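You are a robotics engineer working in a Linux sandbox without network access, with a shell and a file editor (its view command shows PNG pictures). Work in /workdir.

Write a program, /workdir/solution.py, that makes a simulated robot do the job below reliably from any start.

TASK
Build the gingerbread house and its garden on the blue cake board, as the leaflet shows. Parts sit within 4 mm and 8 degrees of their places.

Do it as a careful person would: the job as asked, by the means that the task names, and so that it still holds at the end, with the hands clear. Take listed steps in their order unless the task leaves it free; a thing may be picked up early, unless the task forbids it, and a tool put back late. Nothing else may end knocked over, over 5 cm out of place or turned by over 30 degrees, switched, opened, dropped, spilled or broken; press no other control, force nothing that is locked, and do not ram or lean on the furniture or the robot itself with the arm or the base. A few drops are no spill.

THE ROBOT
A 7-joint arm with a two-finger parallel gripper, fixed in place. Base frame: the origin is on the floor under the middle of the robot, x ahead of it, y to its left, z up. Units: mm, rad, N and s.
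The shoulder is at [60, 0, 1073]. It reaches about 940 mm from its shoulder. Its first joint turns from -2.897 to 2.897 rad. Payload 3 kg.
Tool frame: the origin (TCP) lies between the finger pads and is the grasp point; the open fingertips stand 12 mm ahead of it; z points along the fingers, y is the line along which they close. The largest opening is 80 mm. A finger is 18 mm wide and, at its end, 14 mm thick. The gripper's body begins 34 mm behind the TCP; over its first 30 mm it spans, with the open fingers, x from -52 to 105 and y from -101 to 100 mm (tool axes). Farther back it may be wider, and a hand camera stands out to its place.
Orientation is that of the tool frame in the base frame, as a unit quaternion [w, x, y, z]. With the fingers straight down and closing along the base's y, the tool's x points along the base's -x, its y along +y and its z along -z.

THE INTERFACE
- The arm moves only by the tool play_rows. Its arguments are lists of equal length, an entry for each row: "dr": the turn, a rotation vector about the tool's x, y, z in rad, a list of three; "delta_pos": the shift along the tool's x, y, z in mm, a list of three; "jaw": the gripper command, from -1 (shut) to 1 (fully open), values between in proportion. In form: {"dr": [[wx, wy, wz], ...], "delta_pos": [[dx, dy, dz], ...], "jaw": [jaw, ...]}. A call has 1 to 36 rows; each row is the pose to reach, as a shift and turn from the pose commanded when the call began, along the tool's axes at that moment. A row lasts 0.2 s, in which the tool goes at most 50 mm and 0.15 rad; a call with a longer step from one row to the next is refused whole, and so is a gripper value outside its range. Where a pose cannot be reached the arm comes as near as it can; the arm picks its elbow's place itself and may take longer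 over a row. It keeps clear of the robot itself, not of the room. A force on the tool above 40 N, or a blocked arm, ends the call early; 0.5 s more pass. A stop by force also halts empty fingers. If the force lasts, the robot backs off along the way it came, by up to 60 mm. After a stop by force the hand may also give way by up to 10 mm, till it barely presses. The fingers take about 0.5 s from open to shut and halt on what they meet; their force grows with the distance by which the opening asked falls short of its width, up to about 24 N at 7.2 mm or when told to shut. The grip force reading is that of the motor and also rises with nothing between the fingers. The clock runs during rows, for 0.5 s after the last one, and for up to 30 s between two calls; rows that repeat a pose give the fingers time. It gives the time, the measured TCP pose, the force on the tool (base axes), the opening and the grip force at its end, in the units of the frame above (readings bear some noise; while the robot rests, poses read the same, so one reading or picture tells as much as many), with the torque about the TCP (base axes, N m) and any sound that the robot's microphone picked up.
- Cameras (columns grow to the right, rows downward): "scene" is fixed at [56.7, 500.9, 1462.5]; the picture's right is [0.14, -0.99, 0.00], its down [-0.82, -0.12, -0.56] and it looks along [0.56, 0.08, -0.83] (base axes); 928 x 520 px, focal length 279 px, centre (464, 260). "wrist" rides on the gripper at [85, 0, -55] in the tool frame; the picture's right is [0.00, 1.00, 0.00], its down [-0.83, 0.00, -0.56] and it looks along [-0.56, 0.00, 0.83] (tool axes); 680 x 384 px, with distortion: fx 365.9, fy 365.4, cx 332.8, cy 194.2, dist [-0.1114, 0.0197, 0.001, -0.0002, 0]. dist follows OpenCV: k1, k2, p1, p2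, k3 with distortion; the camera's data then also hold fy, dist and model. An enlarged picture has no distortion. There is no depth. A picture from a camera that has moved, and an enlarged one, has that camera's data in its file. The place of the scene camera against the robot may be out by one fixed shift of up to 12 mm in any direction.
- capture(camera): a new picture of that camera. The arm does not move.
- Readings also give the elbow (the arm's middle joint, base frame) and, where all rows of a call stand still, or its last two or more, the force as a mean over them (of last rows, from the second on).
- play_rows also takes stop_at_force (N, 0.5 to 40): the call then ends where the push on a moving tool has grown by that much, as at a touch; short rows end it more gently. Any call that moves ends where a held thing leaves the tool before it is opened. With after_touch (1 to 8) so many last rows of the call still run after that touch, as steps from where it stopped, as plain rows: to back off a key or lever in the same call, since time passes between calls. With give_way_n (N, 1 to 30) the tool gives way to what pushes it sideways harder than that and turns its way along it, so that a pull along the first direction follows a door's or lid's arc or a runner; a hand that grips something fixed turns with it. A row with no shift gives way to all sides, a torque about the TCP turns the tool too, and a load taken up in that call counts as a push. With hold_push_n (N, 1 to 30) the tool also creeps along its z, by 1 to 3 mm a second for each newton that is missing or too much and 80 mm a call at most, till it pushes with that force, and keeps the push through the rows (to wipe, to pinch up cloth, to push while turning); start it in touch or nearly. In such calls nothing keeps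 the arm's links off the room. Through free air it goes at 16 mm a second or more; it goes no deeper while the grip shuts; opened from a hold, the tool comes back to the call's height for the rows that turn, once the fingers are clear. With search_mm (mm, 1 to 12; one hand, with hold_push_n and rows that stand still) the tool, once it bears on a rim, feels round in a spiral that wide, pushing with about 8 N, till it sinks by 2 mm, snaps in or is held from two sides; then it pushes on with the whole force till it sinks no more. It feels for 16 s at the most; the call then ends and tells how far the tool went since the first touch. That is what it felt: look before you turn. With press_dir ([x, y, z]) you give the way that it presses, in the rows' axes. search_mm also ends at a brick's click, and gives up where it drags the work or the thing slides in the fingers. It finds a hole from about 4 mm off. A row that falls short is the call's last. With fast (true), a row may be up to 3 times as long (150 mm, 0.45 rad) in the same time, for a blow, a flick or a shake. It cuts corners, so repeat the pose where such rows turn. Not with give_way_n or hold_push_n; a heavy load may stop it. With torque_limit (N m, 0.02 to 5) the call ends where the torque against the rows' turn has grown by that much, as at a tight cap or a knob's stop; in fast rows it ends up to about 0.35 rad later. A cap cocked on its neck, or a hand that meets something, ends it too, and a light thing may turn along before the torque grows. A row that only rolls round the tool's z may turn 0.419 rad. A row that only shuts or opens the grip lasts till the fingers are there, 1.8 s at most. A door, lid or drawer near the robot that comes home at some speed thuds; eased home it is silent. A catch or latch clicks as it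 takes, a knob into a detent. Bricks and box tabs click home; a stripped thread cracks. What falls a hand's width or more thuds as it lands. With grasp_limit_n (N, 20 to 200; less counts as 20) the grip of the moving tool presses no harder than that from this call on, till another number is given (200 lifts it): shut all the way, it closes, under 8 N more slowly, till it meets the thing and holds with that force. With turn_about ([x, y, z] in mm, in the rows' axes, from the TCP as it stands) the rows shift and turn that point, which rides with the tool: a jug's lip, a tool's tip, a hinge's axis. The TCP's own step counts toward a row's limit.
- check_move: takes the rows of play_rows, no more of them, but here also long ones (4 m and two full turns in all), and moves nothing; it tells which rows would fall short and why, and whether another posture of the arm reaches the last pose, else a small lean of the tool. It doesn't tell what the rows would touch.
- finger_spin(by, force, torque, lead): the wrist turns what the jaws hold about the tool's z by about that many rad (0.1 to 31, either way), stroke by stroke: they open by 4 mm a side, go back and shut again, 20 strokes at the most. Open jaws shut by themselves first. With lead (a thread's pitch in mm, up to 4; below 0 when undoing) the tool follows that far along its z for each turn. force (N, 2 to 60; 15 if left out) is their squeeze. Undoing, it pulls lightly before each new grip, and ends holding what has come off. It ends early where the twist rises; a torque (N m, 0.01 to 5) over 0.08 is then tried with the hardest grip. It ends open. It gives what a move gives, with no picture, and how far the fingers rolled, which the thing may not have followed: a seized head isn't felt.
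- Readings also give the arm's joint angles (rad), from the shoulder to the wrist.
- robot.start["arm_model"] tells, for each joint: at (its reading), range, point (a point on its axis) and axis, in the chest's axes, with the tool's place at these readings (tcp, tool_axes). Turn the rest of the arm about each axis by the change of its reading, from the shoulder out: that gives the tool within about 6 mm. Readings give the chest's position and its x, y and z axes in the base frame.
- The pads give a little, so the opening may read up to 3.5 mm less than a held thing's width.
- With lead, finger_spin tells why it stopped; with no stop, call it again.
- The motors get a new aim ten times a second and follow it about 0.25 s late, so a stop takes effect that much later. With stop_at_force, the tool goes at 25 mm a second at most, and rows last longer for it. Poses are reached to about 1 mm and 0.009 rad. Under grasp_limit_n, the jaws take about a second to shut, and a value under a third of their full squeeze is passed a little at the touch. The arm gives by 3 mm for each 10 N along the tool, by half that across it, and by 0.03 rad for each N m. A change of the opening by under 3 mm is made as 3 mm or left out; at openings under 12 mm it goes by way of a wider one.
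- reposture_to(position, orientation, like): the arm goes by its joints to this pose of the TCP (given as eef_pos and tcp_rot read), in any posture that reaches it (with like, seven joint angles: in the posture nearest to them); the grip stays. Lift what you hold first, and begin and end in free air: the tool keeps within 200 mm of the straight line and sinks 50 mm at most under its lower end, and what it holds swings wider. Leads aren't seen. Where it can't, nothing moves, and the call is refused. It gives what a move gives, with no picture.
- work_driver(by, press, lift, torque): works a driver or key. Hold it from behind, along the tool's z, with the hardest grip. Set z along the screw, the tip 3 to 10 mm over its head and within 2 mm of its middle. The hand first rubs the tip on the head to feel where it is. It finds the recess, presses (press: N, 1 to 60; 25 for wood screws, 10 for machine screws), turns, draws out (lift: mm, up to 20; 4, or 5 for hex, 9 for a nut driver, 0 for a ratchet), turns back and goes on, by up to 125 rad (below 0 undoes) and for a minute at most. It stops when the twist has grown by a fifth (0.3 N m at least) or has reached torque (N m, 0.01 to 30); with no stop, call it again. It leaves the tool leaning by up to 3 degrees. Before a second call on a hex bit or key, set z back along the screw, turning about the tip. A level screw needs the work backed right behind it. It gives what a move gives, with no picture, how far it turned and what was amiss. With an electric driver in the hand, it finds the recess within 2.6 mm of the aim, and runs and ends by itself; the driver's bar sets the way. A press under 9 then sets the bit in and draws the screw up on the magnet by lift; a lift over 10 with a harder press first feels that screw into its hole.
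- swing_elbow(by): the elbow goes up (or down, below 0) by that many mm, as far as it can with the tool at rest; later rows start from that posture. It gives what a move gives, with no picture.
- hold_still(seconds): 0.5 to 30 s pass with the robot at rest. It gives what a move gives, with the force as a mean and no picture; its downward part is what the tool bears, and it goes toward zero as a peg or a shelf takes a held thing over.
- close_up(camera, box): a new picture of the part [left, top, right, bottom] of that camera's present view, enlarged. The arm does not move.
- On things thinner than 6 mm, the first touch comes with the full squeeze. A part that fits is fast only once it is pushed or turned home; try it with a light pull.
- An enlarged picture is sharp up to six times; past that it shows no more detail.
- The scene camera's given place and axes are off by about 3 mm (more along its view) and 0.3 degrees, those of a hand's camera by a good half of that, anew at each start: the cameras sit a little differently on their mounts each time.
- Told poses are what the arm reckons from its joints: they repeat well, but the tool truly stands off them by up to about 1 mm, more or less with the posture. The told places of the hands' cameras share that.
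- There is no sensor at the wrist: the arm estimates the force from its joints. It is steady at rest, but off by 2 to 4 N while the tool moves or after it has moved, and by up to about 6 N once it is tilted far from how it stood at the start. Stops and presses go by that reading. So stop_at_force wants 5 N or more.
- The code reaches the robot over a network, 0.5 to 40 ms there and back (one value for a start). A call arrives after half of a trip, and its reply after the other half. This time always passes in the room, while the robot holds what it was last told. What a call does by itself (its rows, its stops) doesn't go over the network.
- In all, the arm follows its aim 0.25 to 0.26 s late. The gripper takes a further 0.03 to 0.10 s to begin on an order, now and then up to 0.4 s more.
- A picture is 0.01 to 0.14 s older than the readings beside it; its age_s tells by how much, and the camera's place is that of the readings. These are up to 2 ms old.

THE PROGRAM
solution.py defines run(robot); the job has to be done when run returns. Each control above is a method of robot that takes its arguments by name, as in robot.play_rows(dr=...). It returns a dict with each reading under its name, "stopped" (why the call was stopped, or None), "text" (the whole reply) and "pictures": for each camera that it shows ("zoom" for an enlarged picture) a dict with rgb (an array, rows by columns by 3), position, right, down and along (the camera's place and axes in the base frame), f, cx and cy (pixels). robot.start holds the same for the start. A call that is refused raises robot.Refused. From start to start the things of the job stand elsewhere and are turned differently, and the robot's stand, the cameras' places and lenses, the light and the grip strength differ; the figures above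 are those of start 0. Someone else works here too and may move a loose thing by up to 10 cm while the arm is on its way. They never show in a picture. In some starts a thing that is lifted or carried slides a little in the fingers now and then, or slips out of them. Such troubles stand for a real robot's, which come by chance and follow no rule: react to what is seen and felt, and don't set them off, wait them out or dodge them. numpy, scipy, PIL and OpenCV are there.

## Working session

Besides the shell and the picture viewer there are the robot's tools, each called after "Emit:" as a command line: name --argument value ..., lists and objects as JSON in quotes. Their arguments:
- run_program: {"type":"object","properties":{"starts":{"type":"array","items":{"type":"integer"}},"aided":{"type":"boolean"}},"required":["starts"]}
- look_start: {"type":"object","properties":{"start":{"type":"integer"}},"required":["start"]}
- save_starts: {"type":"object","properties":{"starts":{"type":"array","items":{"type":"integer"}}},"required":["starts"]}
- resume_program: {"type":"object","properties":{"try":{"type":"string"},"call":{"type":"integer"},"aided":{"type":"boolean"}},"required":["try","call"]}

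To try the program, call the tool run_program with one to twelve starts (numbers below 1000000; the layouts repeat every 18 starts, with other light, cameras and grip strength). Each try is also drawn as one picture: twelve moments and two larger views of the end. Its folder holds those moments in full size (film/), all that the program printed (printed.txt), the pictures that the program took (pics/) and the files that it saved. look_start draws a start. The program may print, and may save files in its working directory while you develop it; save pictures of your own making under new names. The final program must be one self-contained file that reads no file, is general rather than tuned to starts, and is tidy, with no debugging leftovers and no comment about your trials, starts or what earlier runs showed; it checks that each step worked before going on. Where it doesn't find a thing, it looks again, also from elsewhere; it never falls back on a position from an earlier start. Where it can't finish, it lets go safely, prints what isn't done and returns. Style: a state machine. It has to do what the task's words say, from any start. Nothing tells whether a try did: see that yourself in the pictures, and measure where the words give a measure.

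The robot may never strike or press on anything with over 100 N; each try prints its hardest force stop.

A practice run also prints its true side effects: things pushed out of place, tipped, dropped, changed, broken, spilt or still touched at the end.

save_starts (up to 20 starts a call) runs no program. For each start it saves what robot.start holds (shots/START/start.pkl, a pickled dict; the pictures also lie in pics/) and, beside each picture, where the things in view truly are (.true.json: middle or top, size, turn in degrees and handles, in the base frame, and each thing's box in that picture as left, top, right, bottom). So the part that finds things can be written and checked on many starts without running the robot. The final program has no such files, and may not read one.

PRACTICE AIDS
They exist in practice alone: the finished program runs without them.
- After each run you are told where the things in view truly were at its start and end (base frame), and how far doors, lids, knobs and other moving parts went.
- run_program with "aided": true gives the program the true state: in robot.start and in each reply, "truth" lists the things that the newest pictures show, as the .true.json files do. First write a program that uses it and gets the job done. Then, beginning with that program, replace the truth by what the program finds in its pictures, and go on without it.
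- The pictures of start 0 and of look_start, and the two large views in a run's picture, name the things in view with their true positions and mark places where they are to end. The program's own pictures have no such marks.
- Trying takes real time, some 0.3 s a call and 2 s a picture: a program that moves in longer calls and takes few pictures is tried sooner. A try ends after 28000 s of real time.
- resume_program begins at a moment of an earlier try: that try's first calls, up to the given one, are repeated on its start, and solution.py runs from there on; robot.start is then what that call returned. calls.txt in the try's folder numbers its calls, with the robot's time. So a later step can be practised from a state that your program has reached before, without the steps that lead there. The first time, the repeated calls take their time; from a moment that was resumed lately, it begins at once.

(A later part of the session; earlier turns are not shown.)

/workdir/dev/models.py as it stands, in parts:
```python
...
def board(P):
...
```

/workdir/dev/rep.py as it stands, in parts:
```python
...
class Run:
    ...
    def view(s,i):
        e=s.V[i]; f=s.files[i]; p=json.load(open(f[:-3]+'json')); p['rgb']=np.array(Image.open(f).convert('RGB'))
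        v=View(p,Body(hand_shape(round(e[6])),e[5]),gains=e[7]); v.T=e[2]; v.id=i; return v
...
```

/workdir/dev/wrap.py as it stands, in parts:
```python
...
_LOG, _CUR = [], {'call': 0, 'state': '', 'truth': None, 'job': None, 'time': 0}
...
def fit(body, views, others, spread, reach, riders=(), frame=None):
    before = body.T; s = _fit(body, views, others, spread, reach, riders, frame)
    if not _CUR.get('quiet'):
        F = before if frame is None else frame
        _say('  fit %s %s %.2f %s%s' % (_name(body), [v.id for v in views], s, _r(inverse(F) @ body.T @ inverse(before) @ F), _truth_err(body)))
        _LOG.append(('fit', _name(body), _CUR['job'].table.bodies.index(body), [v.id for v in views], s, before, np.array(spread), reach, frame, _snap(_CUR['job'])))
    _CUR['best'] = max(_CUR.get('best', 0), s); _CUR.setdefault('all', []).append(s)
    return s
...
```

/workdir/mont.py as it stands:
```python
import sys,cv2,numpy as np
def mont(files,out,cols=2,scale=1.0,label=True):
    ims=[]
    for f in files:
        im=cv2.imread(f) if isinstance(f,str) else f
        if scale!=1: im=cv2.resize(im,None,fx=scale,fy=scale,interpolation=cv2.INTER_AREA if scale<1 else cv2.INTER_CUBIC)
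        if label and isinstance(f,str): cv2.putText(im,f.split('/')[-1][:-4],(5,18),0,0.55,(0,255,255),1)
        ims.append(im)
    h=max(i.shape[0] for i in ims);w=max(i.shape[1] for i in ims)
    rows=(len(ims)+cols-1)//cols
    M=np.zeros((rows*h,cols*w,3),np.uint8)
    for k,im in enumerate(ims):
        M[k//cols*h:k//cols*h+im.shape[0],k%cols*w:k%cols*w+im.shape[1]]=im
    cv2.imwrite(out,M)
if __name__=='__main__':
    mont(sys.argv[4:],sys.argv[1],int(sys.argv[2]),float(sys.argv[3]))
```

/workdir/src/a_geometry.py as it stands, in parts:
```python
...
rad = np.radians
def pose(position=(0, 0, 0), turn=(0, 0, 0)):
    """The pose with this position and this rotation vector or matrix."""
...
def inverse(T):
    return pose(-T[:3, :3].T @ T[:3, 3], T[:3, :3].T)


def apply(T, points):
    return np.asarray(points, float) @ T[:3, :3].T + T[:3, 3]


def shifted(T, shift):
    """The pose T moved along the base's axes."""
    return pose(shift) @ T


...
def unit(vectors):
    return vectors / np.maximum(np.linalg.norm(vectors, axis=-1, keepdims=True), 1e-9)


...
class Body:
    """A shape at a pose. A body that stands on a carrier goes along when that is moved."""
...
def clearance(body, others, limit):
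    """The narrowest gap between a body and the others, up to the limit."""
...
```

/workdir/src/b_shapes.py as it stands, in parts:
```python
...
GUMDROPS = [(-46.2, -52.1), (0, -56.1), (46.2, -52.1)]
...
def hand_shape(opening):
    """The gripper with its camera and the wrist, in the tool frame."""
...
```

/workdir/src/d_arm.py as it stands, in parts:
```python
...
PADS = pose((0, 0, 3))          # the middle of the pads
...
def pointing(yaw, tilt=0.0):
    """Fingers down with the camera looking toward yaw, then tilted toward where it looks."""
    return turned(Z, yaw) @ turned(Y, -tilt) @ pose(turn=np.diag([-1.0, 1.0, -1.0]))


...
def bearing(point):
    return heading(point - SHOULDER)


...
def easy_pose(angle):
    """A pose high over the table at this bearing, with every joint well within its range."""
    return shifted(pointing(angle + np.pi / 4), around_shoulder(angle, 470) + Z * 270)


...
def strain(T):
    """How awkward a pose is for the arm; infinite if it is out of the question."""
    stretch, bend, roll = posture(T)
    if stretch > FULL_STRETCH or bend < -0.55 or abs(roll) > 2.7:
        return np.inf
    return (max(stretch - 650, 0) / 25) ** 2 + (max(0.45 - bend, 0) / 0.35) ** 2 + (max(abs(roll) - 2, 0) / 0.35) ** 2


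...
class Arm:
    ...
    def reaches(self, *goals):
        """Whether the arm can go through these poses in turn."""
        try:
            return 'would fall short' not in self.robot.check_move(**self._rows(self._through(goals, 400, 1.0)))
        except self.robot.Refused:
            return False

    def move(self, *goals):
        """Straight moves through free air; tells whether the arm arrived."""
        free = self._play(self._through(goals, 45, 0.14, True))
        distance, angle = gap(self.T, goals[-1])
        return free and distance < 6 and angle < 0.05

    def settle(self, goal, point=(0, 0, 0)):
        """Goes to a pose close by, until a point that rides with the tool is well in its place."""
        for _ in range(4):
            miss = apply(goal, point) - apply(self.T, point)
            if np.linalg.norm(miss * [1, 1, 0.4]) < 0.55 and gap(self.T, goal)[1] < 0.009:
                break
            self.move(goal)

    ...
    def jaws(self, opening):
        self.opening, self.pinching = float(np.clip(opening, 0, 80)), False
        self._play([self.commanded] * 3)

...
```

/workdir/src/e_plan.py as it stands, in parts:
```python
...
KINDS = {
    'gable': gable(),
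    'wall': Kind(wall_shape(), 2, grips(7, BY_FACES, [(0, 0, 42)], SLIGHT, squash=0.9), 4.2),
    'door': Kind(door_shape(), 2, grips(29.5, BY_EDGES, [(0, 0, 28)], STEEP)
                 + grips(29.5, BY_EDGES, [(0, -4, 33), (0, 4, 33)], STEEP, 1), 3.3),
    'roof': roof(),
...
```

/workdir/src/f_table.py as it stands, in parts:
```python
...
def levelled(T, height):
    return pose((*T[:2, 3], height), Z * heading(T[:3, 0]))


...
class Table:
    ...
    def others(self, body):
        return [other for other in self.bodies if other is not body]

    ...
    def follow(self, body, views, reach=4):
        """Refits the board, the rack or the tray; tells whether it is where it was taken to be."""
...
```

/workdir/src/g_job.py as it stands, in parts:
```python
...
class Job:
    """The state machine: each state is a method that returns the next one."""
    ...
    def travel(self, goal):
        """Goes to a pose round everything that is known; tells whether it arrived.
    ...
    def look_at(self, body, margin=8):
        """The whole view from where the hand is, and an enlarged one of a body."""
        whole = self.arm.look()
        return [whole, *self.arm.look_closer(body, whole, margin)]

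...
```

```bash
cd /workdir; cat dev/mk.py dev/wrap.py dev/tri.py dev/rep.py dev/ex13.py dev/sub.py dev/ev.sh; ls dev; ls runs | tail -20; df -h /workdir | tail -1
```

```text
"""mk.py final | dev [stop=N] [resume=RUN:CALL]"""
import sys,glob,pickle,base64
src='\n'.join(open(f).read() for f in sorted(glob.glob('/workdir/src/*.py')))
opt=dict(a.split('=') for a in sys.argv[2:])
if sys.argv[1]=='dev':
    res=''
    if 'resume' in opt:
        run,call=opt['resume'].split(':'); L=pickle.load(open(glob.glob(f'/workdir/runs/{run}*/log.pkl')[0],'rb'))
        ev=[e for e in L if e[0]=='state' and e[2]==int(call)]; e=ev[int(opt.get('k',0))]
        res=base64.b64encode(pickle.dumps((opt.get('state',e[1]),e[2],e[3]))).decode(); print('resume at',e[1])
    src+=open('/workdir/dev/wrap.py').read()+f'\n_STOP={opt.get("stop",99)}\n_RESUME={res!r}\n'
    if 'extra' in opt: src+=open(opt['extra']).read()
open('/workdir/solution.py','w').write(src); compile(src,'s','exec'); print(len(src.splitlines()),'lines')

# ======================= development wrapper =======================
import pickle as _pk, time as _time, traceback as _tb, base64 as _b64
_LOG, _CUR = [], {'call': 0, 'state': '', 'truth': None, 'job': None, 'time': 0}
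def _r(T): t = twist(T); return '[%.1f %.1f %.1f|%.1f %.1f %.1f]' % (*t[:3], *np.degrees(t[3:]))
def _name(b):
    t = _CUR['job'].table
    return getattr(b, 'name', None) or {id(t.board): 'board', id(t.rack): 'rack', id(t.tray): 'tray', id(t.leaflet): 'leaflet'}.get(id(b), '?')
def _say(*a):
    _LOG.append(('say', ' '.join(str(x) for x in a)))
class _Proxy:
    def __init__(self, robot): self.r, self.start, self.Refused = robot, robot.start, robot.Refused
    def __getattr__(self, name):
        def call(**k):
            _CUR['call'] += 1; t = _time.time()
            try: rep = getattr(self.r, name)(**k)
            except self.r.Refused as e:
                _say('   REFUSED', name, str(e)[:200]); raise
            if rep.get('truth'): _CUR['truth'] = rep['truth']
            _CUR['time'] = rep.get('time_s', _CUR['time'])
            _LOG.append(('call', _CUR['call'], name, k, {a: b for a, b in rep.items() if a != 'pictures'}, _time.time() - t))
            if name == 'check_move':
                if 'would fall short' in rep: _say('   short', str(rep['would fall short'])[:160])
            elif name != 'close_up':
                _say('   #%d %s n%d d%s f%s w%.1f g%.0f %s' % (_CUR['call'], name[:4], len(k.get('jaw', [])), np.round(k.get('delta_pos', [[0]])[-1], 1).tolist(), rep['force'], rep['width'], rep['grasp_force'], (rep['stopped'] or '')[:90] + str(rep.get('heard', '') or '')))
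            return rep
        return call
def _snap(job):
    B = job.table.bodies; idx = {id(b): i for i, b in enumerate(B)}; idx[id(job.arm.hand)] = -1
    return [(b.local.copy(), idx[id(b.carrier)] if b.carrier else None, b.T.copy()) for b in B]
_look, _fit, _locate = Arm.look, fit, Table.locate
def _look2(self, camera='wrist', box=None):
    v = _look(self, camera, box); v.id = _CUR['call']
    _LOG.append(('view', v.id, v.T.copy(), v.focal, v.middle, self.T.copy(), self.width, self.gains, _CUR['state'], _snap(_CUR['job']), _CUR['truth']))
    return v
Arm.look = _look2
def _truth_err(b):
    c = b.centre; best = min(_CUR['truth'] or [], key=lambda t: np.linalg.norm(c - t['centre']), default=None)
    if best is None or np.linalg.norm(c - best['centre']) > 12: return ''
    return ' err%s %.0f t%s' % (np.round(c - best['centre'], 1).tolist(), np.degrees(wrapped(2 * (heading(b.T[:3, 0]) - rad(best['yaw']))) / 2), best['tilt'])
def fit(body, views, others, spread, reach, riders=(), frame=None):
    before = body.T; s = _fit(body, views, others, spread, reach, riders, frame)
    if not _CUR.get('quiet'):
        F = before if frame is None else frame
        _say('  fit %s %s %.2f %s%s' % (_name(body), [v.id for v in views], s, _r(inverse(F) @ body.T @ inverse(before) @ F), _truth_err(body)))
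        _LOG.append(('fit', _name(body), _CUR['job'].table.bodies.index(body), [v.id for v in views], s, before, np.array(spread), reach, frame, _snap(_CUR['job'])))
    _CUR['best'] = max(_CUR.get('best', 0), s); _CUR.setdefault('all', []).append(s)
    return s
def _locate2(self, body, *a, **k):
    _CUR['quiet'], _CUR['best'] = True, 0; ok = _locate(self, body, *a, **k); _CUR['quiet'] = False
    _say('  locate', _name(body), [v.id for v in a[0]], ok, '%.2f' % _CUR['best'], _r(body.T), _truth_err(body)); return ok
Table.locate = _locate2
_refit_held = Table.refit_held
def _rh(self, part, squash, views, pads):
    before = part.T; _CUR['quiet'], _CUR['best'], _CUR['all'] = True, 0, []; r = _refit_held(self, part, squash, views, pads); _CUR['quiet'] = False
    _say('  held', part.name, [v.id for v in views], 'as %.2f best %.2f' % (_CUR['all'][0], _CUR['best']), 'MOVED ' + _r(inverse(pads) @ part.T @ inverse(before) @ pads) if gap(before, part.T)[0] > 0.01 else '', _truth_err(part)); return r
Table.refit_held = _rh
_identify = Table.identify
def _id2(self, part, views, guesses):
    _CUR['quiet'], _CUR['best'], _CUR['all'] = True, 0, []; ok = _identify(self, part, views, guesses); _CUR['quiet'] = False
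    seat = _CUR['job'].plan.seated
    _say('  ident', part.name, [v.id for v in views], ok, np.round(_CUR['all'], 2).tolist(), _r(inverse(seat) @ part.T) if gap(seat, part.T)[0] < 20 else 'at' + _r(part.T), _truth_err(part))
    _LOG.append(('fit', part.name, self.bodies.index(part), [v.id for v in views], _CUR['best'], part.T, None, 0, None, _snap(_CUR['job']))); return ok
Table.identify = _id2
def _state(job):
    P = job.table.parts; S = [s for st in job.steps for s in st]; plan = job.plan
    d = dict(snap=_snap(job), seats=[(P.index(s.part) if s.part else None, s.tries) for s in S], corr=job.arm.correction, gains=job.arm.gains, opening=job.arm.opening, plan=None)
    if plan: d['plan'] = {**vars(plan), 'part': P.index(plan.part), 'seat': S.index(plan.seat) if plan.seat in S else 0, 'grip': vars(plan.grip)}
    return _pk.loads(_pk.dumps(d))
def _restore(job, d):
    B, P, S = job.table.bodies, job.table.parts, [s for st in job.steps for s in st]
    for b, (local, c, _) in zip(B, d['snap']): b.carrier, b.local = (None if c is None else job.arm.hand if c < 0 else B[c]), local
    for s, (p, n) in zip(S, d['seats']): s.part, s.tries = (None if p is None else P[p]), n
    job.arm.correction, job.arm.gains, job.arm.opening = d['corr'], d['gains'], d['opening']
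    job.gates = list(S[d['plan']['seat']].gates) if d['plan'] else []
    if d['plan']: p = d['plan']; job.plan = Plan(**{**p, 'part': P[p['part']], 'seat': S[p['seat']], 'grip': Grip(**p['grip'])})
def run(robot):
    job = _CUR['job'] = Job(_Proxy(robot)); state = job.find_board; t0 = _time.time(); _CUR['truth'] = robot.start.get('truth')
    if _RESUME:
        name, _CUR['call'], d = _pk.loads(_b64.b64decode(_RESUME)); _restore(job, d); state = getattr(job, name)
    try:
        while state:
            n = _CUR['state'] = state.__name__; p = job.plan
            extra = ''
            if n == 'approach': extra = '%s grip %s%s open %.0f/%.0f drop %.1f try %d' % (p.part.name, _r(p.grip.pose @ inverse(pointing(0))), ' LEAN%.0f' % np.degrees(twist(p.grip.tipped)[3]) if p.grip.span > p.grip.width else '', p.pick_opening, p.place_opening, p.drop, p.seat.tries)
            if n in ('release', 'check'): extra = p.part.name + ' off ' + _r(inverse(p.seated) @ p.part.T)
            _say('%s @%d t%.0f real%.0f %s' % (n.upper(), _CUR['call'], _CUR['time'], _time.time() - t0, extra))
            _LOG.append(('state', n, _CUR['call'], _state(job)))
            if n == 'choose' and sum(bool(s.part) for st in job.steps for s in st) >= _STOP: break
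            state = state()
    except Exception:
        print(_tb.format_exc()[-900:]); _say(_tb.format_exc())
    finally:
        _LOG.append(('state', 'end', _CUR['call'], _state(job)))
        _pk.dump(_LOG, open('log.pkl', 'wb')); open('trace.txt', 'w').write('\n'.join(e[1] for e in _LOG if e[0] == 'say') + '\n')
        print('real %.0f s, sim %.0f s, calls %d' % (_time.time() - t0, _CUR['time'], _CUR['call']))
from rep import *
import collections
out=[]
for d in sum([sorted(glob.glob(f'/workdir/runs/{r}_*/log.pkl')) for r in sys.argv[1:]],[]):
    r=Run(os.path.dirname(d)); L=r.L; S=[(i,e) for i,e in enumerate(L) if e[0]=='state']
    for k,(i,e) in enumerate(S):
        if e[1]!='grasp' or S[k+1][1][1]!='lift': continue
        plan=e[3]['plan']; idx=5+plan['part']
        fa=[x for x in L[S[k-1][0]:i] if x[0]=='fit' and x[2]==idx][-1]; fg=[x for x in L[i:S[k+1][0]] if x[0]=='fit' and x[2]==idx][-1]
        t=r.table(fg[9]); part=t.bodies[idx]; T0=part.T; views=[r.view(v) for v in fa[3]+fg[3]]
        f=unit(-r.V[fg[3][0]][5][:3,0]*[1,1,0])
        s=fit(part,views,t.bodies,(1.5,1.5,1.5,0.008,0.003,0.02),3); dl=part.centre-apply(T0,part.shape.centre)
        # at insertion
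        rel=None; bz=None; chk=None
        for j in range(k+1,min(k+40,len(S))):
            n=S[j][1][1]
            if n=='insert' and bz is None:
                v=[x for x in L[S[j][0]:S[j+1][0]] if x[0]=='view'][0]; snap,truth,T=v[9],v[10],v[5]
                c=apply(snap[idx][2],part.shape.centre); tt=min(truth,key=lambda t:np.linalg.norm(c-t['centre']))
                cb=apply(snap[1][2],t.board.shape.centre); tb=min(truth,key=lambda t:np.linalg.norm(cb-t['centre']))
                bz=snap[1][2][2,3]-754; g=unit(-T[:3,0]*[1,1,0])
                x=(c-tt['centre'])-(cb-tb['centre'])
                if np.linalg.norm(x)<6: rel=(x@g,x[2])
            if n=='check':
                ii=[x for x in L[S[j][0]:S[j+1][0]] if x[0]=='say' and 'ident' in x[1]]
                chk=ii[0][1].split('] [')[-1].split('|')[0] if ii else None; break
            if n in('choose','lost'): break
        out.append((d.split('/')[3],part.name,s,dl@f,dl[2],bz,rel,chk,plan['drop']))
pickle.dump(out,open('/tmp/tri_%s.pkl'%sys.argv[1],'wb'))
from lib import *
import json,os
from PIL import Image
class Run:
    def __init__(s,run):
        s.dir=glob.glob(f'/workdir/runs/{run}*')[0] if not os.path.isdir(run) else run
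        s.L=pickle.load(open(s.dir+'/log.pkl','rb')); s.V={e[1]:e for e in s.L if e[0]=='view'}; s.C={e[1]:e for e in s.L if e[0]=='call'}
        s.F=[e for e in s.L if e[0]=='fit']; s.S=[e for e in s.L if e[0]=='state']
        s.files=dict(zip(sorted(s.V),sorted(glob.glob(s.dir+'/pics/*_zoom.png'),key=lambda f:int(os.path.basename(f).split('_')[0]))[-len(s.V):]))
    def view(s,i):
        e=s.V[i]; f=s.files[i]; p=json.load(open(f[:-3]+'json')); p['rgb']=np.array(Image.open(f).convert('RGB'))
        v=View(p,Body(hand_shape(round(e[6])),e[5]),gains=e[7]); v.T=e[2]; v.id=i; return v
    def table(s,snap,hand=None):
        t=Table(); B=t.bodies
        for b,(local,c,T) in zip(B,snap):
            if c is None or c<0: b.carrier,b.local=None,T
            else: b.carrier,b.local=B[c],local
        return t
    def after(s,i):
        f=[e for e in s.F if max(e[3])==i or i in e[3][-2:]]
        return s.table(f[-1][9] if f else s.V[i][9])
if __name__=='__main__':
    # rep.py RUN cols scale ids... (prefix r = raw)
    r=Run(sys.argv[1]); ims=[]
    for a in sys.argv[4:]:
        i=int(a.lstrip('r')); v=r.view(i); t=r.after(i)
        im=np.clip(v.rgb[:,:,::-1]*1.2,0,255).astype(np.uint8) if a[0]=='r' else overlay(v,[b for b in t.bodies[1:] if b.found],[TABLE])
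        cv2.putText(im,str(i),(5,18),0,0.55,(0,255,255),1); ims.append(im)
    mont(ims,'/workdir/m.png',int(sys.argv[2]),float(sys.argv[3]))

def _exp(self):
    arm, table = self.arm, self.table
    out=[]; last=[0]; rng=np.random.default_rng(int(table.board.T[0,3]*10)%1000)
    def save(): open('squeeze.txt','w').write('\n'.join(out)+'\n')
    def jaw(o, n=1):
        arm.opening=float(np.clip(o,0,80)); t=_CUR['time']; r=arm.robot.play_rows(**arm._rows([arm.commanded]*n)); arm._note(r)
        if r['stopped']: arm.commanded=arm.T
        r['dt']=r['time_s']-t
        return r
    def truth_z(part):
        arm.look(box=(300,170,380,215)) if 0 else arm.look()
        best=min(_CUR['truth'],key=lambda t:np.linalg.norm(part.centre-t['centre'])); return best['centre'][2]
    def steer(lo,hi):
        for k in range(40):
            jaw(rng.uniform(4,11)); w=jaw(74.4)['width']
            if not lo-0.25<(w-0)%1<hi+0.25 and not lo-0.25<w%1-1<hi+0.25 and not lo-0.25<w%1+1<hi+0.25: continue
            ws=[w]+[jaw(w-d)['width']+d for d in (4,7,11)]
            m=np.mean(ws); f=(m-lo)%1+lo
            if f<hi: jaw(74+f); return f,k+1
        return f,-1
    def test(part, windows):
        obstacles=table.others(part)
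        G=[g for g in part.kind.grips if strain(part.T@g.pose)<np.inf]
        G=[(room_for_hand(part.T@g.pose,Z,g.width,obstacles),g) for g in G]
        G=[(c+strain(part.T@g.pose)+g.cost,o,g) for (c,o),g in G if c<np.inf and arm.reaches(easy_pose(bearing(part.centre)),shifted(part.T@g.pose,Z*70),part.T@g.pose)]
        if not G: out.append('no grip'); return
        _,o,grip=min(G,key=lambda t:t[0])
        arm.jaws(74)
        if not self.travel(shifted(part.T@grip.pose,Z*70)): out.append('no way'); return
        out.append('fence')
        for lo,hi,over in windows:
            f,k=steer(lo,hi)
            views=self.look_at(part)
            if not (table.follow(part.carrier,views,6) and table.refit(part,views,SNUG,3)): out.append('not seen'); return
            arm.move(shifted(part.T@grip.pose,Z*35)); arm.settle(shifted(part.T@grip.pose,Z*35)); arm.creep(-Z*35,3); arm.settle(part.T@grip.pose)
            pre=jaw(62+f)['width']; r=jaw(62+f-3+over,3)
            line='s%.2f k%d pre%.1f ask%.1f w%.1f g%.1f dt%.1f'%(1-f,k,pre,arm.opening,r['width'],r['grasp_force'],r['dt'])
            if r.get('heard'): out.append(line+' CRASH'); save(); jaw(74); arm.creep(Z*70,5); return
            arm.creep(Z*16,3,10); line+=' | up w%.1f g%.1f z%.1f'%(arm.width,arm.grip_force,truth_z(part)-767)
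            line+=' g'+','.join('%.1f'%jaw(arm.opening)['grasp_force'] for _ in range(3))
            arm.creep(-Z*15,3,10); r=jaw(74); line+=' open %.1f %s'%(r['width'],r.get('heard') or '')
            out.append(line); save(); arm.creep(Z*70,5)
    F=[p for p in table.parts if p.name=='fence']
    test(F[0],[(0.35,0.6,0.7),(0.35,0.6,0.3),(0.6,0.85,0.7),(0.6,0.85,0.3),(0.15,0.35,0.7),(0.15,0.35,0.4),(0.35,0.6,0.0),(0.0,0.15,0.7),(-0.15,0,0.7),(-0.3,-0.15,0.7)])
    test(F[1],[(0.3,0.6,0.5)]*3+[(0.1,0.3,0.7)]*2+[(-0.05,0.1,0.7)]*2+[(-0.2,-0.05,0.7)]*2)
    save()
Job.choose=_exp
def sub(p,a,b,n=1):
    p='/workdir/src/'+p+('' if p.endswith('.py') else '.py'); s=open(p).read(); assert s.count(a)>=1,(p,a); assert n is None or s.count(a)==n,(p,a,s.count(a)); open(p,'w').write(s.replace(a,b))
#!/bin/bash
# ev.sh RUNNO : unusual events of every start
for d in /workdir/runs/$1_*; do r=$(basename $d); echo -n "${r#*_}: "; /workdir/dev/sum.sh $r 400 | awk '
/^AP/{ if($3=="dark"||$3=="pale"||$3=="candy"||$4=="gumdrop") p=$3"-"$4; else p=$3; t=""; if(/LEAN/) t=t" lean"; if(/try [2-9]/) t=t" try"$NF; if(!/try/) t=t" park"; if(t!="") printf "%s%s%s; ", p,$2,t; next}
/^short/{n++;next}
/^BACK_OFF/{printf "B(%s%s) ",p,$2; next}
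/^(SEEK|LOST|PUT|SET_|Trace|INSP)/{printf "%s(%s%s) ",$1,p,$2; next}
/^SURV/{if(p!="")printf "SURVEY%s ",$2; next}
/False/{printf "False "; next}
/left the tool|REFU|thud|crash/{printf "[%s] ",substr($0,length($0)-30); next}
END{print "short x" n+0}'; done
audit.py
bundle.py
dry.py
err.py
err2.py
ev.sh
ex1.py
ex10.py
ex11.py
ex12.py
ex13.py
ex2.py
ex3.py
ex4.py
ex5.py
ex6.py
ex7.py
ex8.py
ex9.py
exlib.py
fen.py
grips.py
gum.py
hand.py
held.py
jw.py
lib.py
mk.py
models.py
prof.py
rect.py
relerr.py
rep.py
shapefit.py
show.py
showtag.py
sq.py
sub.py
sum.sh
tonesdef.py
tr.sh
tri.py
wrap.py
028_start17
028_start33
028_start6
029_start1
029_start2
029_start5
030_start1
030_start10
030_start13
030_start16
030_start5
030_start6
031_start11
031_start40
031_start41
031_start43
031_start44
031_start45
031_start50
031_start6
/dev/vda        252G  5.2G   76G   7% /
```

```bash
cd /workdir; cat > dev/ex14.py <<'EOF'

def _exp(self):
    arm, table = self.arm, self.table
    arm.jaws(34)
    def around(body, tag, lift):
        for yaw in np.arange(6) * np.pi / 3:
            for tilt in (0, 15, -15, 30, -30, 42):
                T = shifted(pose(apply(body.T, Z * 18)) @ pointing(yaw, rad(tilt)) @ inverse(PADS), Z * lift)
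                if strain(T) < 6 and clearance(Body(hand_shape(34), T), table.others(body), 4) > 3 and arm.reaches(easy_pose(bearing(body.centre)), shifted(T, Z * 70), T):
                    if self.travel(shifted(T, Z * 60)):
                        a = self.look_at(body); arm.move(T); arm.settle(T); b = self.look_at(body, 14); arm.move(shifted(T, Z * 60))
                        _LOG.append(('multi', tag, yaw, tilt, [v.id for v in a], [v.id for v in b]))
                    break
    for part in table.parts:
        if 'gumdrop' in part.name and part.found:
            around(part, part.name, 24)
    for k in (0, 1):
        around(Body(KINDS['orange gumdrop'].shape, table.board.T @ pose((*GUMDROPS[k], 0))), k, 10)
Job.choose = _exp
EOF
python3 dev/mk.py dev extra=dev/ex14.py; cat dev/lib.py | head -60
```

```text
1978 lines
import sys,pickle,time,glob; sys.path[:0]=['/workdir']
from mont import mont
import importlib.util
def build(files=None):
    fs=sorted(glob.glob('/workdir/src/*.py')) if files is None else files
    return '\n'.join(open(f).read() for f in fs)
for f in sorted(glob.glob('/workdir/src/*.py')): exec(compile(open(f).read(),f,'exec'))
def rT(T): t=twist(T); return np.r_[np.round(t[:3],1),np.round(np.degrees(t[3:]),1)].tolist()
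def load(s):
    L=pickle.load(open(f'/workdir/data/s_{s}/log.pkl','rb')); D={p['tag']:p for p in L}; return D,L[0]['truth']
def overlay(view,bodies,others=(),s=1,gain=1.2):
    im=cv2.resize(np.clip(view.rgb[:,:,::-1]*gain,0,255).astype(np.uint8),None,fx=s,fy=s)
    for b in bodies:
        m=Marks(view,b,list(bodies)+list(others),2)
        for i,p in enumerate(m.pixels):
            good=(m.qualities[i]*(np.abs(m.offsets[i])<max(0.6,m.scale[i]))).max()>0.3
            cv2.circle(im,tuple(np.round((p*s-0.5)*16).astype(int)),12,((0,255,0) if m.weights[i]>.5 else (255,255,0)) if good else (0,0,255),-1,cv2.LINE_AA,4)
    return im
```

Emit:
run_program --starts '[40,41,44,45,10,12]' --aided true

```text
start 40: the program ran to its end; ended at 345 s after 330 calls; force stops 0; side effects: none; picture: runs/032_start40/film.png
truly, at the start (base frame, mm): cake board middle [397.0, 374.0, 754.0], turned -44.0 degrees; gingerbread gable middle [260.0, 662.0, 802.0], turned -49.0 degrees; gingerbread wall middle [170.0, 685.0, 779.0], turned -49.0 degrees; gingerbread roof middle [647.0, 283.0, 757.0], turned -43.0 degrees; dark tree biscuit middle [74.0, 634.0, 785.0], turned -49.0 degrees; pale tree biscuit middle [114.0, 668.0, 789.0], turned -49.0 degrees; fence wafer middle [34.0, 599.0, 767.0], turned -49.0 degrees; candy stick middle [185.0, 507.0, 778.0], turned -49.0 degrees; gingerbread gable middle [274.0, 727.0, 802.0], turned -49.0 degrees; gingerbread wall middle [244.0, 600.0, 779.0], turned -49.0 degrees; gingerbread roof middle [727.0, 208.0, 757.0], turned -43.0 degrees; dark tree biscuit middle [133.0, 566.0, 785.0], turned -49.0 degrees; pale tree biscuit middle [173.0, 600.0, 789.0], turned -49.0 degrees; fence wafer middle [93.0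, 531.0, 767.0], turned -49.0 degrees; candy stick middle [225.0, 541.0, 778.0], turned -49.0 degrees; chocolate door middle [144.0, 472.0, 773.0], turned -49.0 degrees
truly, at the end (base frame, mm): cake board middle [397.0, 374.0, 754.0], turned -44.0 degrees; gingerbread gable middle [260.0, 662.0, 802.0], turned -49.0 degrees; gingerbread wall middle [170.0, 685.0, 779.0], turned -49.0 degrees; gingerbread roof middle [647.0, 283.0, 757.0], turned -43.0 degrees; dark tree biscuit middle [74.0, 634.0, 785.0], turned -49.0 degrees; pale tree biscuit middle [114.0, 668.0, 789.0], turned -49.0 degrees; fence wafer middle [34.0, 599.0, 767.0], turned -49.0 degrees; candy stick middle [185.0, 507.0, 778.0], turned -49.0 degrees; gingerbread gable middle [274.0, 727.0, 802.0], turned -49.0 degrees; gingerbread wall middle [244.0, 600.0, 779.0], turned -49.0 degrees; gingerbread roof middle [727.0, 208.0, 757.0], turned -43.0 degrees; dark tree biscuit middle [133.0, 566.0, 785.0], turned -49.0 degrees; pale tree biscuit middle [173.0, 600.0, 789.0], turned -49.0 degrees; fence wafer middle [93.0, 531.0, 767.0], turned -49.0 degrees; candy stick middle [225.0, 541.0, 778.0], turned -49.0 degrees; chocolate door middle [144.0, 472.0, 773.0], turned -49.0 degrees
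real 373 s, sim 345 s, calls 330

start 41: the program ran to its end; ended at 332 s after 312 calls; force stops 0; side effects: none; picture: runs/032_start41/film.png
truly, at the start (base frame, mm): cake board middle [506.0, 340.0, 754.0], turned -39.0 degrees; gingerbread gable middle [330.0, 578.0, 802.0], turned -45.0 degrees; gingerbread wall middle [239.0, 594.0, 779.0], turned -45.0 degrees; gingerbread roof middle [710.0, 194.0, 757.0], turned -48.0 degrees; dark tree biscuit middle [147.0, 536.0, 785.0], turned -45.0 degrees; pale tree biscuit middle [185.0, 573.0, 789.0], turned -45.0 degrees; fence wafer middle [110.0, 499.0, 767.0], turned -45.0 degrees; candy stick middle [266.0, 417.0, 778.0], turned -45.0 degrees; gingerbread gable middle [339.0, 643.0, 802.0], turned -45.0 degrees; gingerbread wall middle [318.0, 515.0, 779.0], turned -45.0 degrees; gingerbread roof middle [783.0, 112.0, 757.0], turned -48.0 degrees; dark tree biscuit middle [211.0, 472.0, 785.0], turned -45.0 degrees; pale tree biscuit middle [248.0, 510.0, 789.0], turned -45.0 degrees; fence wafer middle [173.0, 435.0, 767.0], turned -45.0 degrees; candy stick middle [303.0, 455.0, 778.0], turned -45.0 degrees; chocolate door middle [228.0, 380.0, 773.0], turned -45.0 degrees
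truly, at the end (base frame, mm): cake board middle [506.0, 340.0, 754.0], turned -39.0 degrees; gingerbread gable middle [330.0, 578.0, 802.0], turned -45.0 degrees; gingerbread wall middle [239.0, 594.0, 779.0], turned -45.0 degrees; gingerbread roof middle [710.0, 194.0, 757.0], turned -48.0 degrees; dark tree biscuit middle [147.0, 536.0, 785.0], turned -45.0 degrees; pale tree biscuit middle [185.0, 573.0, 789.0], turned -45.0 degrees; fence wafer middle [110.0, 499.0, 767.0], turned -45.0 degrees; candy stick middle [266.0, 417.0, 778.0], turned -45.0 degrees; gingerbread gable middle [339.0, 643.0, 802.0], turned -45.0 degrees; gingerbread wall middle [318.0, 515.0, 779.0], turned -45.0 degrees; gingerbread roof middle [783.0, 112.0, 757.0], turned -48.0 degrees; dark tree biscuit middle [211.0, 472.0, 785.0], turned -45.0 degrees; pale tree biscuit middle [248.0, 510.0, 789.0], turned -45.0 degrees; fence wafer middle [173.0, 435.0, 767.0], turned -45.0 degrees; candy stick middle [303.0, 455.0, 778.0], turned -45.0 degrees; chocolate door middle [228.0, 380.0, 773.0], turned -45.0 degrees
real 358 s, sim 332 s, calls 312

start 44: the program ran to its end; ended at 314 s after 286 calls; force stops 0; side effects: none; picture: runs/032_start44/film.png
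truly, at the start (base frame, mm): cake board middle [464.0, 373.0, 754.0], turned 133.0 degrees; gingerbread gable middle [286.0, 636.0, 802.0], turned -38.0 degrees; gingerbread wall middle [194.0, 641.0, 779.0], turned -38.0 degrees; gingerbread roof middle [690.0, 232.0, 757.0], turned -51.0 degrees; dark tree biscuit middle [109.0, 573.0, 785.0], turned -38.0 degrees; pale tree biscuit middle [142.0, 614.0, 789.0], turned -38.0 degrees; fence wafer middle [77.0, 531.0, 767.0], turned -38.0 degrees; candy stick middle [241.0, 469.0, 778.0], turned -38.0 degrees; gingerbread gable middle [288.0, 702.0, 802.0], turned -38.0 degrees; gingerbread wall middle [282.0, 572.0, 779.0], turned -38.0 degrees; gingerbread roof middle [759.0, 146.0, 757.0], turned -51.0 degrees; dark tree biscuit middle [180.0, 517.0, 785.0], turned -38.0 degrees; pale tree biscuit middle [213.0, 559.0, 789.0], turned -38.0 degrees; fence wafer middle [147.0, 475.0, 767.0], turned -38.0 degrees; candy stick middle [274.0, 510.0, 778.0], turned -38.0 degrees; chocolate door middle [209.0, 427.0, 773.0], turned -38.0 degrees
truly, at the end (base frame, mm): cake board middle [464.0, 373.0, 754.0], turned 133.0 degrees; gingerbread gable middle [286.0, 636.0, 802.0], turned -38.0 degrees; gingerbread wall middle [194.0, 641.0, 779.0], turned -38.0 degrees; gingerbread roof middle [690.0, 232.0, 757.0], turned -51.0 degrees; dark tree biscuit middle [109.0, 573.0, 785.0], turned -38.0 degrees; pale tree biscuit middle [142.0, 614.0, 789.0], turned -38.0 degrees; fence wafer middle [77.0, 531.0, 767.0], turned -38.0 degrees; candy stick middle [241.0, 469.0, 778.0], turned -38.0 degrees; gingerbread gable middle [288.0, 702.0, 802.0], turned -38.0 degrees; gingerbread wall middle [282.0, 572.0,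 779.0], turned -38.0 degrees; gingerbread roof middle [759.0, 146.0, 757.0], turned -51.0 degrees; dark tree biscuit middle [180.0, 517.0, 785.0], turned -38.0 degrees; pale tree biscuit middle [213.0, 559.0, 789.0], turned -38.0 degrees; fence wafer middle [147.0, 475.0, 767.0], turned -38.0 degrees; candy stick middle [274.0, 510.0, 778.0], turned -38.0 degrees; chocolate door middle [209.0, 427.0, 773.0], turned -38.0 degrees
real 360 s, sim 314 s, calls 286

start 45: the program ran to its end; ended at 348 s after 320 calls; force stops 0; side effects: none; picture: runs/032_start45/film.png
truly, at the start (base frame, mm): cake board middle [527.0, 301.0, 754.0], turned -45.0 degrees; gingerbread gable middle [366.0, 542.0, 802.0], turned -45.0 degrees; gingerbread wall middle [274.0, 559.0, 779.0], turned -45.0 degrees; gingerbread roof middle [752.0, 175.0, 757.0], turned -44.0 degrees; dark tree biscuit middle [182.0, 501.0, 785.0], turned -45.0 degrees; pale tree biscuit middle [220.0, 538.0, 789.0], turned -45.0 degrees; fence wafer middle [145.0, 463.0, 767.0], turned -45.0 degrees; candy stick middle [301.0, 382.0, 778.0], turned -45.0 degrees; gingerbread gable middle [375.0, 608.0, 802.0], turned -45.0 degrees; gingerbread wall middle [354.0, 479.0, 779.0], turned -45.0 degrees; gingerbread roof middle [772.0, 32.0, 757.0], turned -43.0 degrees; dark tree biscuit middle [246.0, 437.0, 785.0], turned -45.0 degrees; pale tree biscuit middle [284.0, 474.0, 789.0], turned -45.0 degrees; fence wafer middle [209.0, 400.0, 767.0], turned -45.0 degrees; candy stick middle [339.0, 419.0, 778.0], turned -45.0 degrees; chocolate door middle [264.0, 344.0, 773.0], turned -45.0 degrees
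truly, at the end (base frame, mm): cake board middle [527.0, 301.0, 754.0], turned -45.0 degrees; gingerbread gable middle [366.0, 542.0, 802.0], turned -45.0 degrees; gingerbread wall middle [274.0, 559.0, 779.0], turned -45.0 degrees; gingerbread roof middle [752.0, 175.0, 757.0], turned -44.0 degrees; dark tree biscuit middle [182.0, 501.0, 785.0], turned -45.0 degrees; pale tree biscuit middle [220.0, 538.0, 789.0], turned -45.0 degrees; fence wafer middle [145.0, 463.0, 767.0], turned -45.0 degrees; candy stick middle [301.0, 382.0, 778.0], turned -45.0 degrees; gingerbread gable middle [375.0, 608.0, 802.0], turned -45.0 degrees; gingerbread wall middle [354.0, 479.0, 779.0], turned -45.0 degrees; dark tree biscuit middle [246.0, 437.0, 785.0], turned -45.0 degrees; pale tree biscuit middle [284.0, 474.0, 789.0], turned -45.0 degrees; fence wafer middle [209.0, 400.0, 767.0], turned -45.0 degrees; candy stick middle [339.0, 419.0, 778.0], turned -45.0 degrees; chocolate door middle [264.0, 344.0, 773.0], turned -45.0 degrees; biscuit chimney middle [507.0, 100.0, 763.0], turned -84.0 degrees
real 374 s, sim 348 s, calls 320

start 10: the program ran to its end; ended at 332 s after 311 calls; force stops 0; side effects: none; picture: runs/032_start10/film.png
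truly, at the start (base frame, mm): cake board middle [568.0, 442.0, 754.0], turned 42.0 degrees; gingerbread gable middle [435.0, 695.0, 802.0], turned -53.0 degrees; gingerbread wall middle [347.0, 723.0, 779.0], turned -53.0 degrees; gingerbread roof middle [819.0, 305.0, 757.0], turned -46.0 degrees; dark tree biscuit middle [248.0, 679.0, 785.0], turned -53.0 degrees; pale tree biscuit middle [290.0, 711.0, 789.0], turned -53.0 degrees; fence wafer middle [205.0, 647.0, 767.0], turned -53.0 degrees; candy stick middle [349.0, 545.0, 778.0], turned -53.0 degrees; gingerbread gable middle [453.0, 758.0, 802.0], turned -53.0 degrees; gingerbread wall middle [414.0, 634.0, 779.0], turned -53.0 degrees; gingerbread roof middle [895.0, 226.0, 757.0], turned -46.0 degrees; dark tree biscuit middle [302.0, 607.0, 785.0], turned -53.0 degrees; pale tree biscuit middle [344.0, 639.0, 789.0], turned -53.0 degrees; fence wafer middle [259.0, 575.0, 767.0], turned -53.0 degrees; candy stick middle [391.0, 577.0, 778.0], turned -53.0 degrees; chocolate door middle [306.0, 513.0, 773.0], turned -53.0 degrees
truly, at the end (base frame, mm): cake board middle [568.0, 442.0, 754.0], turned 42.0 degrees; gingerbread gable middle [435.0, 695.0, 802.0], turned -53.0 degrees; gingerbread wall middle [347.0, 723.0, 779.0], turned -53.0 degrees; gingerbread roof middle [819.0, 305.0, 757.0], turned -46.0 degrees; dark tree biscuit middle [248.0, 679.0, 785.0], turned -53.0 degrees; pale tree biscuit middle [290.0, 711.0, 789.0], turned -53.0 degrees; fence wafer middle [205.0, 647.0, 767.0], turned -53.0 degrees; candy stick middle [349.0, 545.0, 778.0], turned -53.0 degrees; gingerbread gable middle [453.0, 758.0, 802.0], turned -53.0 degrees; gingerbread wall middle [414.0, 634.0,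 779.0], turned -53.0 degrees; gingerbread roof middle [895.0, 226.0, 757.0], turned -46.0 degrees; dark tree biscuit middle [302.0, 607.0, 785.0], turned -53.0 degrees; pale tree biscuit middle [344.0, 639.0, 789.0], turned -53.0 degrees; fence wafer middle [259.0, 575.0, 767.0], turned -53.0 degrees; candy stick middle [391.0, 577.0, 778.0], turned -53.0 degrees; chocolate door middle [306.0, 513.0, 773.0], turned -53.0 degrees
real 354 s, sim 332 s, calls 311

start 12: the program ran to its end; ended at 338 s after 319 calls; force stops 0; side effects: none; picture: runs/032_start12/film.png
truly, at the start (base frame, mm): cake board middle [423.0, 475.0, 754.0], turned -49.0 degrees; gingerbread gable middle [256.0, 719.0, 802.0], turned -47.0 degrees; gingerbread wall middle [165.0, 739.0, 779.0], turned -47.0 degrees; gingerbread roof middle [637.0, 346.0, 757.0], turned -44.0 degrees; dark tree biscuit middle [71.0, 685.0, 785.0], turned -47.0 degrees; pale tree biscuit middle [110.0, 721.0, 789.0], turned -47.0 degrees; fence wafer middle [33.0, 648.0, 767.0], turned -47.0 degrees; candy stick middle [186.0, 561.0, 778.0], turned -47.0 degrees; gingerbread gable middle [268.0, 785.0, 802.0], turned -47.0 degrees; gingerbread wall middle [242.0, 657.0, 779.0], turned -47.0 degrees; gingerbread roof middle [716.0, 270.0, 757.0], turned -44.0 degrees; dark tree biscuit middle [133.0, 619.0, 785.0], turned -47.0 degrees; pale tree biscuit middle [171.0, 655.0, 789.0], turned -47.0 degrees; fence wafer middle [94.0, 582.0, 767.0], turned -47.0 degrees; candy stick middle [225.0, 597.0, 778.0], turned -47.0 degrees; chocolate door middle [147.0, 525.0, 773.0], turned -47.0 degrees
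truly, at the end (base frame, mm): cake board middle [423.0, 475.0, 754.0], turned -49.0 degrees; gingerbread gable middle [256.0, 719.0, 802.0], turned -47.0 degrees; gingerbread wall middle [165.0, 739.0, 779.0], turned -47.0 degrees; gingerbread roof middle [637.0, 346.0, 757.0], turned -44.0 degrees; dark tree biscuit middle [71.0, 685.0, 785.0], turned -47.0 degrees; pale tree biscuit middle [110.0, 721.0, 789.0], turned -47.0 degrees; fence wafer middle [33.0, 648.0, 767.0], turned -47.0 degrees; candy stick middle [186.0, 561.0, 778.0], turned -47.0 degrees; gingerbread gable middle [268.0, 785.0, 802.0], turned -47.0 degrees; gingerbread wall middle [242.0, 657.0, 779.0], turned -47.0 degrees; gingerbread roof middle [716.0, 270.0, 757.0], turned -44.0 degrees; dark tree biscuit middle [133.0, 619.0, 785.0], turned -47.0 degrees; pale tree biscuit middle [171.0, 655.0, 789.0], turned -47.0 degrees; fence wafer middle [94.0, 582.0, 767.0], turned -47.0 degrees; candy stick middle [225.0, 597.0, 778.0], turned -47.0 degrees; chocolate door middle [147.0, 525.0, 773.0], turned -47.0 degrees
real 361 s, sim 338 s, calls 319
```

```bash
cd /workdir/dev; cat > multi.py <<'EOF'
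from rep import *
import collections
for d in sorted(glob.glob(f'/workdir/runs/{sys.argv[1]}_*')):
    r=Run(d); M=collections.defaultdict(list)
    for e in r.L:
        if e[0]=='multi': M[e[1]].append(e)
    t=r.table(r.S[-1][3]['snap']); print(os.path.basename(d))
    for tag,es in M.items():
        near=[[r.view(i) for i in e[5]] for e in es]
        if isinstance(tag,str):
            b=[p for p in t.parts if p.name==tag][0]; pt=np.zeros(3); lev=744
            b.T=levelled(b.T,744); fit(b,sum(near,[]),t.bodies,(3,3,2,0,0,0),6); s=fit(b,[n[-1] for n in near],t.bodies,(1,1,1,0,0,0),2.5)
        else:
            b=t.board; pt=np.r_[GUMDROPS[tag],0]; lev=754
            b.T=levelled(b.T,754); s=fit(b,[n[-1] for n in near],t.bodies,(2,2,2,0.001,0.001,0.005),3)
        C=b.T; c=apply(C,pt); out=[]
        for e,n in zip(es,near):
            f=unit(-n[0].hand.T[:3,0]*[1,1,0]); g=np.cross(Z,f)
            if isinstance(tag,str):
                b.T=levelled(C,lev); fit(b,n,t.bodies,(1,1,0.01,0,0,0),2.5); d1=apply(b.T,pt)-c
                out.append('%+.1f,%+.1f(t%d)'%(d1@f,d1@g,e[3]))
            else:
                b.T=levelled(C,lev); t.follow(b,n[:1]); d1=apply(b.T,pt)-c
                b.T=levelled(C,lev); fit(b,n[1:],t.bodies,(1,1,0.01,0,0,0.003),2.5); d2=apply(b.T,pt)-c
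                out.append('%+.1f,%+.1f,z%+.1f/%+.1f,%+.1f(t%d)'%(d1@f,d1@g,apply(C,pt)[2]+d1[2]-754,d2@f,d2@g,e[3]))
        b.T=C
        print('  ',str(tag)[:6],'s%.2f z%+.2f'%(s,c[2]-lev),' '.join(out))
EOF
timeout 550 python3 multi.py 032
```

```text
032_start10
   orange s0.76 z+1.18 +0.6,+0.3(t0) +1.2,+0.1(t0) +1.3,+0.0(t0) +0.8,+0.0(t0) +0.6,+0.2(t-30) +1.0,+0.1(t0)
   purple s0.61 z-2.66 -2.6,+0.3(t0) -2.3,-0.2(t0) -2.7,+0.6(t0) -2.3,+0.0(t0) -1.9,-0.0(t0)
   yellow s0.85 z-2.80 -2.7,+0.1(t0) -2.4,+0.0(t0) -2.6,-0.1(t0) -2.5,+0.2(t0) -2.4,-0.2(t0)
   0 s0.82 z+0.43 -0.6,+0.2,z+0.5/-0.0,+0.2(t0) -0.4,+0.1,z+0.4/-0.0,-0.0(t0) -0.4,+0.0,z+0.9/+0.3,-0.2(t0) -0.5,+0.1,z+0.9/+0.2,+0.0(t0) -0.5,-0.2,z+0.6/+0.3,-0.2(t15) -0.2,+0.2,z+1.0/+0.8,+0.3(t0)
   1 s0.88 z+0.64 +0.1,+0.1,z+0.9/+0.7,+0.1(t0) -0.3,+0.3,z+0.9/+0.4,-0.1(t0) -0.4,+0.1,z+0.9/+0.4,-0.0(t0) -0.1,+0.1,z+1.1/+0.8,+0.1(t0) +0.2,+0.3,z+0.9/+0.2,+0.3(t-30) -0.4,+0.1,z+1.1/+0.4,+0.1(t0)
032_start12
   orange s0.83 z+0.55 +0.3,-0.1(t0) +0.8,-0.0(t0) -0.2,+0.8(t0) +0.7,-0.2(t0) -0.2,+0.1(t30) +0.6,-0.0(t0)
   purple s0.78 z+0.59 +1.1,-0.0(t0) +1.0,+0.5(t0) +0.6,+0.2(t0) +0.0,-0.3(t0) +0.2,-0.1(t42) +1.2,+0.2(t0)
   yellow s0.87 z+0.33 +0.8,+0.5(t0) -0.3,+0.0(t0) +0.4,-0.1(t0) +0.9,+0.3(t0) +0.1,+0.1(t30) +1.8,-0.0(t0)
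   0 s0.87 z+0.54 -1.0,+0.5,z+1.1/-0.2,+0.3(t0) -0.5,-0.0,z+1.6/+0.6,-0.3(t0) -0.8,+0.3,z+1.0/-0.2,+0.3(t0) -0.4,+0.3,z+0.9/+0.1,+0.4(t0) -0.5,-0.3,z+1.4/+0.7,-0.2(t0) -0.4,+0.1,z+0.8/+0.2,+0.1(t-15)
   1 s0.88 z+0.32 -0.2,+0.0,z+1.0/+0.3,+0.0(t0) -0.9,+0.2,z+0.7/-0.6,+0.1(t0) -0.9,-0.2,z+1.2/+0.5,+0.0(t0) -0.7,+0.2,z+1.1/+0.0,+0.3(t0) -0.7,+0.2,z+1.2/+0.3,+0.1(t0) -0.4,+0.3,z+1.2/+0.0,+0.2(t-15)
032_start40
   orange s0.79 z+0.51 +0.2,+0.3(t0) +0.4,+0.1(t0) +0.7,+0.3(t0) +0.2,+0.4(t0) +1.3,+0.3(t42) +0.5,+0.6(t0)
   purple s0.87 z+0.83 +0.6,+0.3(t0) +0.4,+0.2(t0) +0.8,+0.4(t0) +0.6,+0.3(t0) +0.4,+0.4(t-15) +0.9,+0.3(t0)
   yellow s0.93 z+0.75 +0.5,+0.2(t0) +0.8,+0.5(t0) +0.4,+0.3(t0) +0.4,+0.3(t0) +0.5,+0.3(t-15) +0.7,+0.2(t0)
   0 s0.89 z+0.28 -0.4,+0.3,z+0.7/+0.1,+0.2(t0) -0.4,+0.5,z+0.7/+0.1,+0.6(t0) -0.6,+0.1,z+0.8/-0.1,+0.3(t0) -0.5,+0.3,z+0.9/-0.0,+0.3(t0) -0.5,-0.0,z+0.9/+0.2,+0.1(t0) -0.3,+0.3,z+0.9/+0.2,+0.2(t-15)
   1 s0.91 z+0.21 -0.6,+0.1,z+0.7/-0.1,+0.1(t0) -0.5,+0.4,z+0.6/-0.2,+0.4(t0) -0.6,-0.1,z+1.2/+0.4,-0.0(t0) -0.7,+0.4,z+0.9/-0.1,+0.5(t0) -0.4,+0.4,z+1.0/+0.3,+0.4(t0) -0.4,+0.0,z+0.7/+0.1,+0.1(t0)
032_start41
   orange s0.78 z+0.69 +0.6,+0.1(t0) +0.6,-0.1(t0) +0.6,+0.1(t0) +0.3,-0.2(t0) +1.0,-0.1(t0)
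   purple s0.80 z-3.21 -3.0,-0.0(t0) -3.1,+0.1(t0) -2.7,-0.0(t0) -0.5,-0.2(t0) +0.1,+0.0(t42) -2.8,-0.0(t0)
   yellow s0.01 z-1.03 +0.0,+0.0(t0) -0.0,+0.0(t0) -0.0,-0.1(t0) -0.0,+0.0(t0) -0.0,-0.0(t0)
   0 s0.88 z+0.35 -0.6,+0.2,z+0.8/+0.0,+0.2(t0) -0.6,-0.0,z+0.6/-0.2,-0.0(t0) -0.2,+0.1,z+0.7/+0.3,+0.3(t0) -0.4,+0.1,z+0.7/+0.1,+0.0(t0) -0.7,+0.2,z+0.7/+0.1,+0.1(t0) -0.6,+0.3,z+1.2/+0.4,+0.1(t0)
   1 s0.92 z+0.25 -0.6,+0.0,z+0.8/+0.1,+0.0(t0) -0.6,-0.1,z+0.8/+0.0,-0.1(t0) -0.5,+0.0,z+0.9/+0.2,+0.1(t0) -0.4,-0.2,z+0.9/+0.1,-0.1(t0) -0.7,+0.0,z+0.5/-0.0,+0.0(t15) -0.6,-0.1,z+1.1/+0.1,-0.0(t0)
032_start44
   orange s0.85 z+0.51 +0.5,+0.2(t0) +0.4,+0.1(t0) +0.2,+0.3(t0) +0.4,+0.1(t0) +0.6,+0.1(t0)
   purple s0.86 z+0.46 +0.5,+0.2(t0) +0.4,+0.1(t0) +0.2,+0.3(t-15) +0.5,-0.0(t0)
   yellow s0.92 z+0.42 +0.7,+0.1(t0) +0.3,+0.1(t0) +0.4,+0.2(t0) +0.1,+0.2(t0) +0.5,+0.1(t0)
   0 s0.88 z-0.05 -0.5,+0.1,z+0.9/-0.1,+0.4(t0) -0.2,-0.0,z+0.4/-0.1,+0.0(t0) -0.5,+0.5,z+0.1/-0.5,+0.4(t0) -0.4,+0.2,z+0.2/-0.2,+0.1(t0) -0.5,-0.0,z+0.3/-0.3,+0.0(t15) -0.4,-0.0,z+0.6/-0.0,+0.1(t0)
   1 s0.90 z+0.02 -0.5,+0.4,z+0.9/+0.0,+0.4(t0) -0.6,+0.1,z+0.6/-0.2,+0.0(t0) -0.3,+0.2,z+0.3/-0.1,+0.3(t0) -0.5,+0.2,z+0.5/-0.2,+0.1(t0) -0.7,-0.1,z+0.8/-0.2,-0.1(t0) -0.5,+0.2,z+0.8/+0.1,+0.3(t0)
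032_start45
   orange s0.80 z+0.75 +0.7,+0.4(t15) +1.1,-0.0(t15) +0.6,+0.3(t-30) +0.5,+0.2(t-15) +0.5,+0.5(t-30) +0.5,+0.3(t30)
   purple s0.88 z+0.99 +0.8,+0.2(t0) +1.0,+0.1(t0) +1.0,+0.1(t0) +0.8,+0.1(t0) +0.7,+0.2(t-15) +0.8,+0.1(t0)
   yellow s0.86 z-3.00 -2.4,+0.2(t0) -2.6,+0.0(t0) -2.6,+0.3(t0) -2.3,+0.2(t0) -2.3,+0.1(t0)
   0 s0.89 z+0.47 -0.4,+0.2,z+0.8/+0.1,+0.1(t0) -0.5,+0.0,z+1.1/+0.4,-0.1(t0) -0.4,+0.2,z+1.1/+0.5,+0.4(t0) -0.7,+0.2,z+1.0/-0.0,+0.4(t0) -0.6,+0.2,z+0.8/+0.4,+0.1(t15) -0.4,+0.1,z+0.7/+0.3,+0.2(t0)
   1 s0.89 z+0.37 -0.6,+0.1,z+1.0/+0.3,+0.1(t0) -0.4,+0.0,z+0.9/+0.2,+0.1(t0) -0.6,+0.2,z+0.9/+0.3,+0.2(t0) -0.5,+0.2,z+1.2/+0.4,+0.4(t0) -1.0,+0.1,z+0.5/-0.3,+0.1(t30) -0.5,+0.2,z+0.8/+0.2,+0.4(t0)
```

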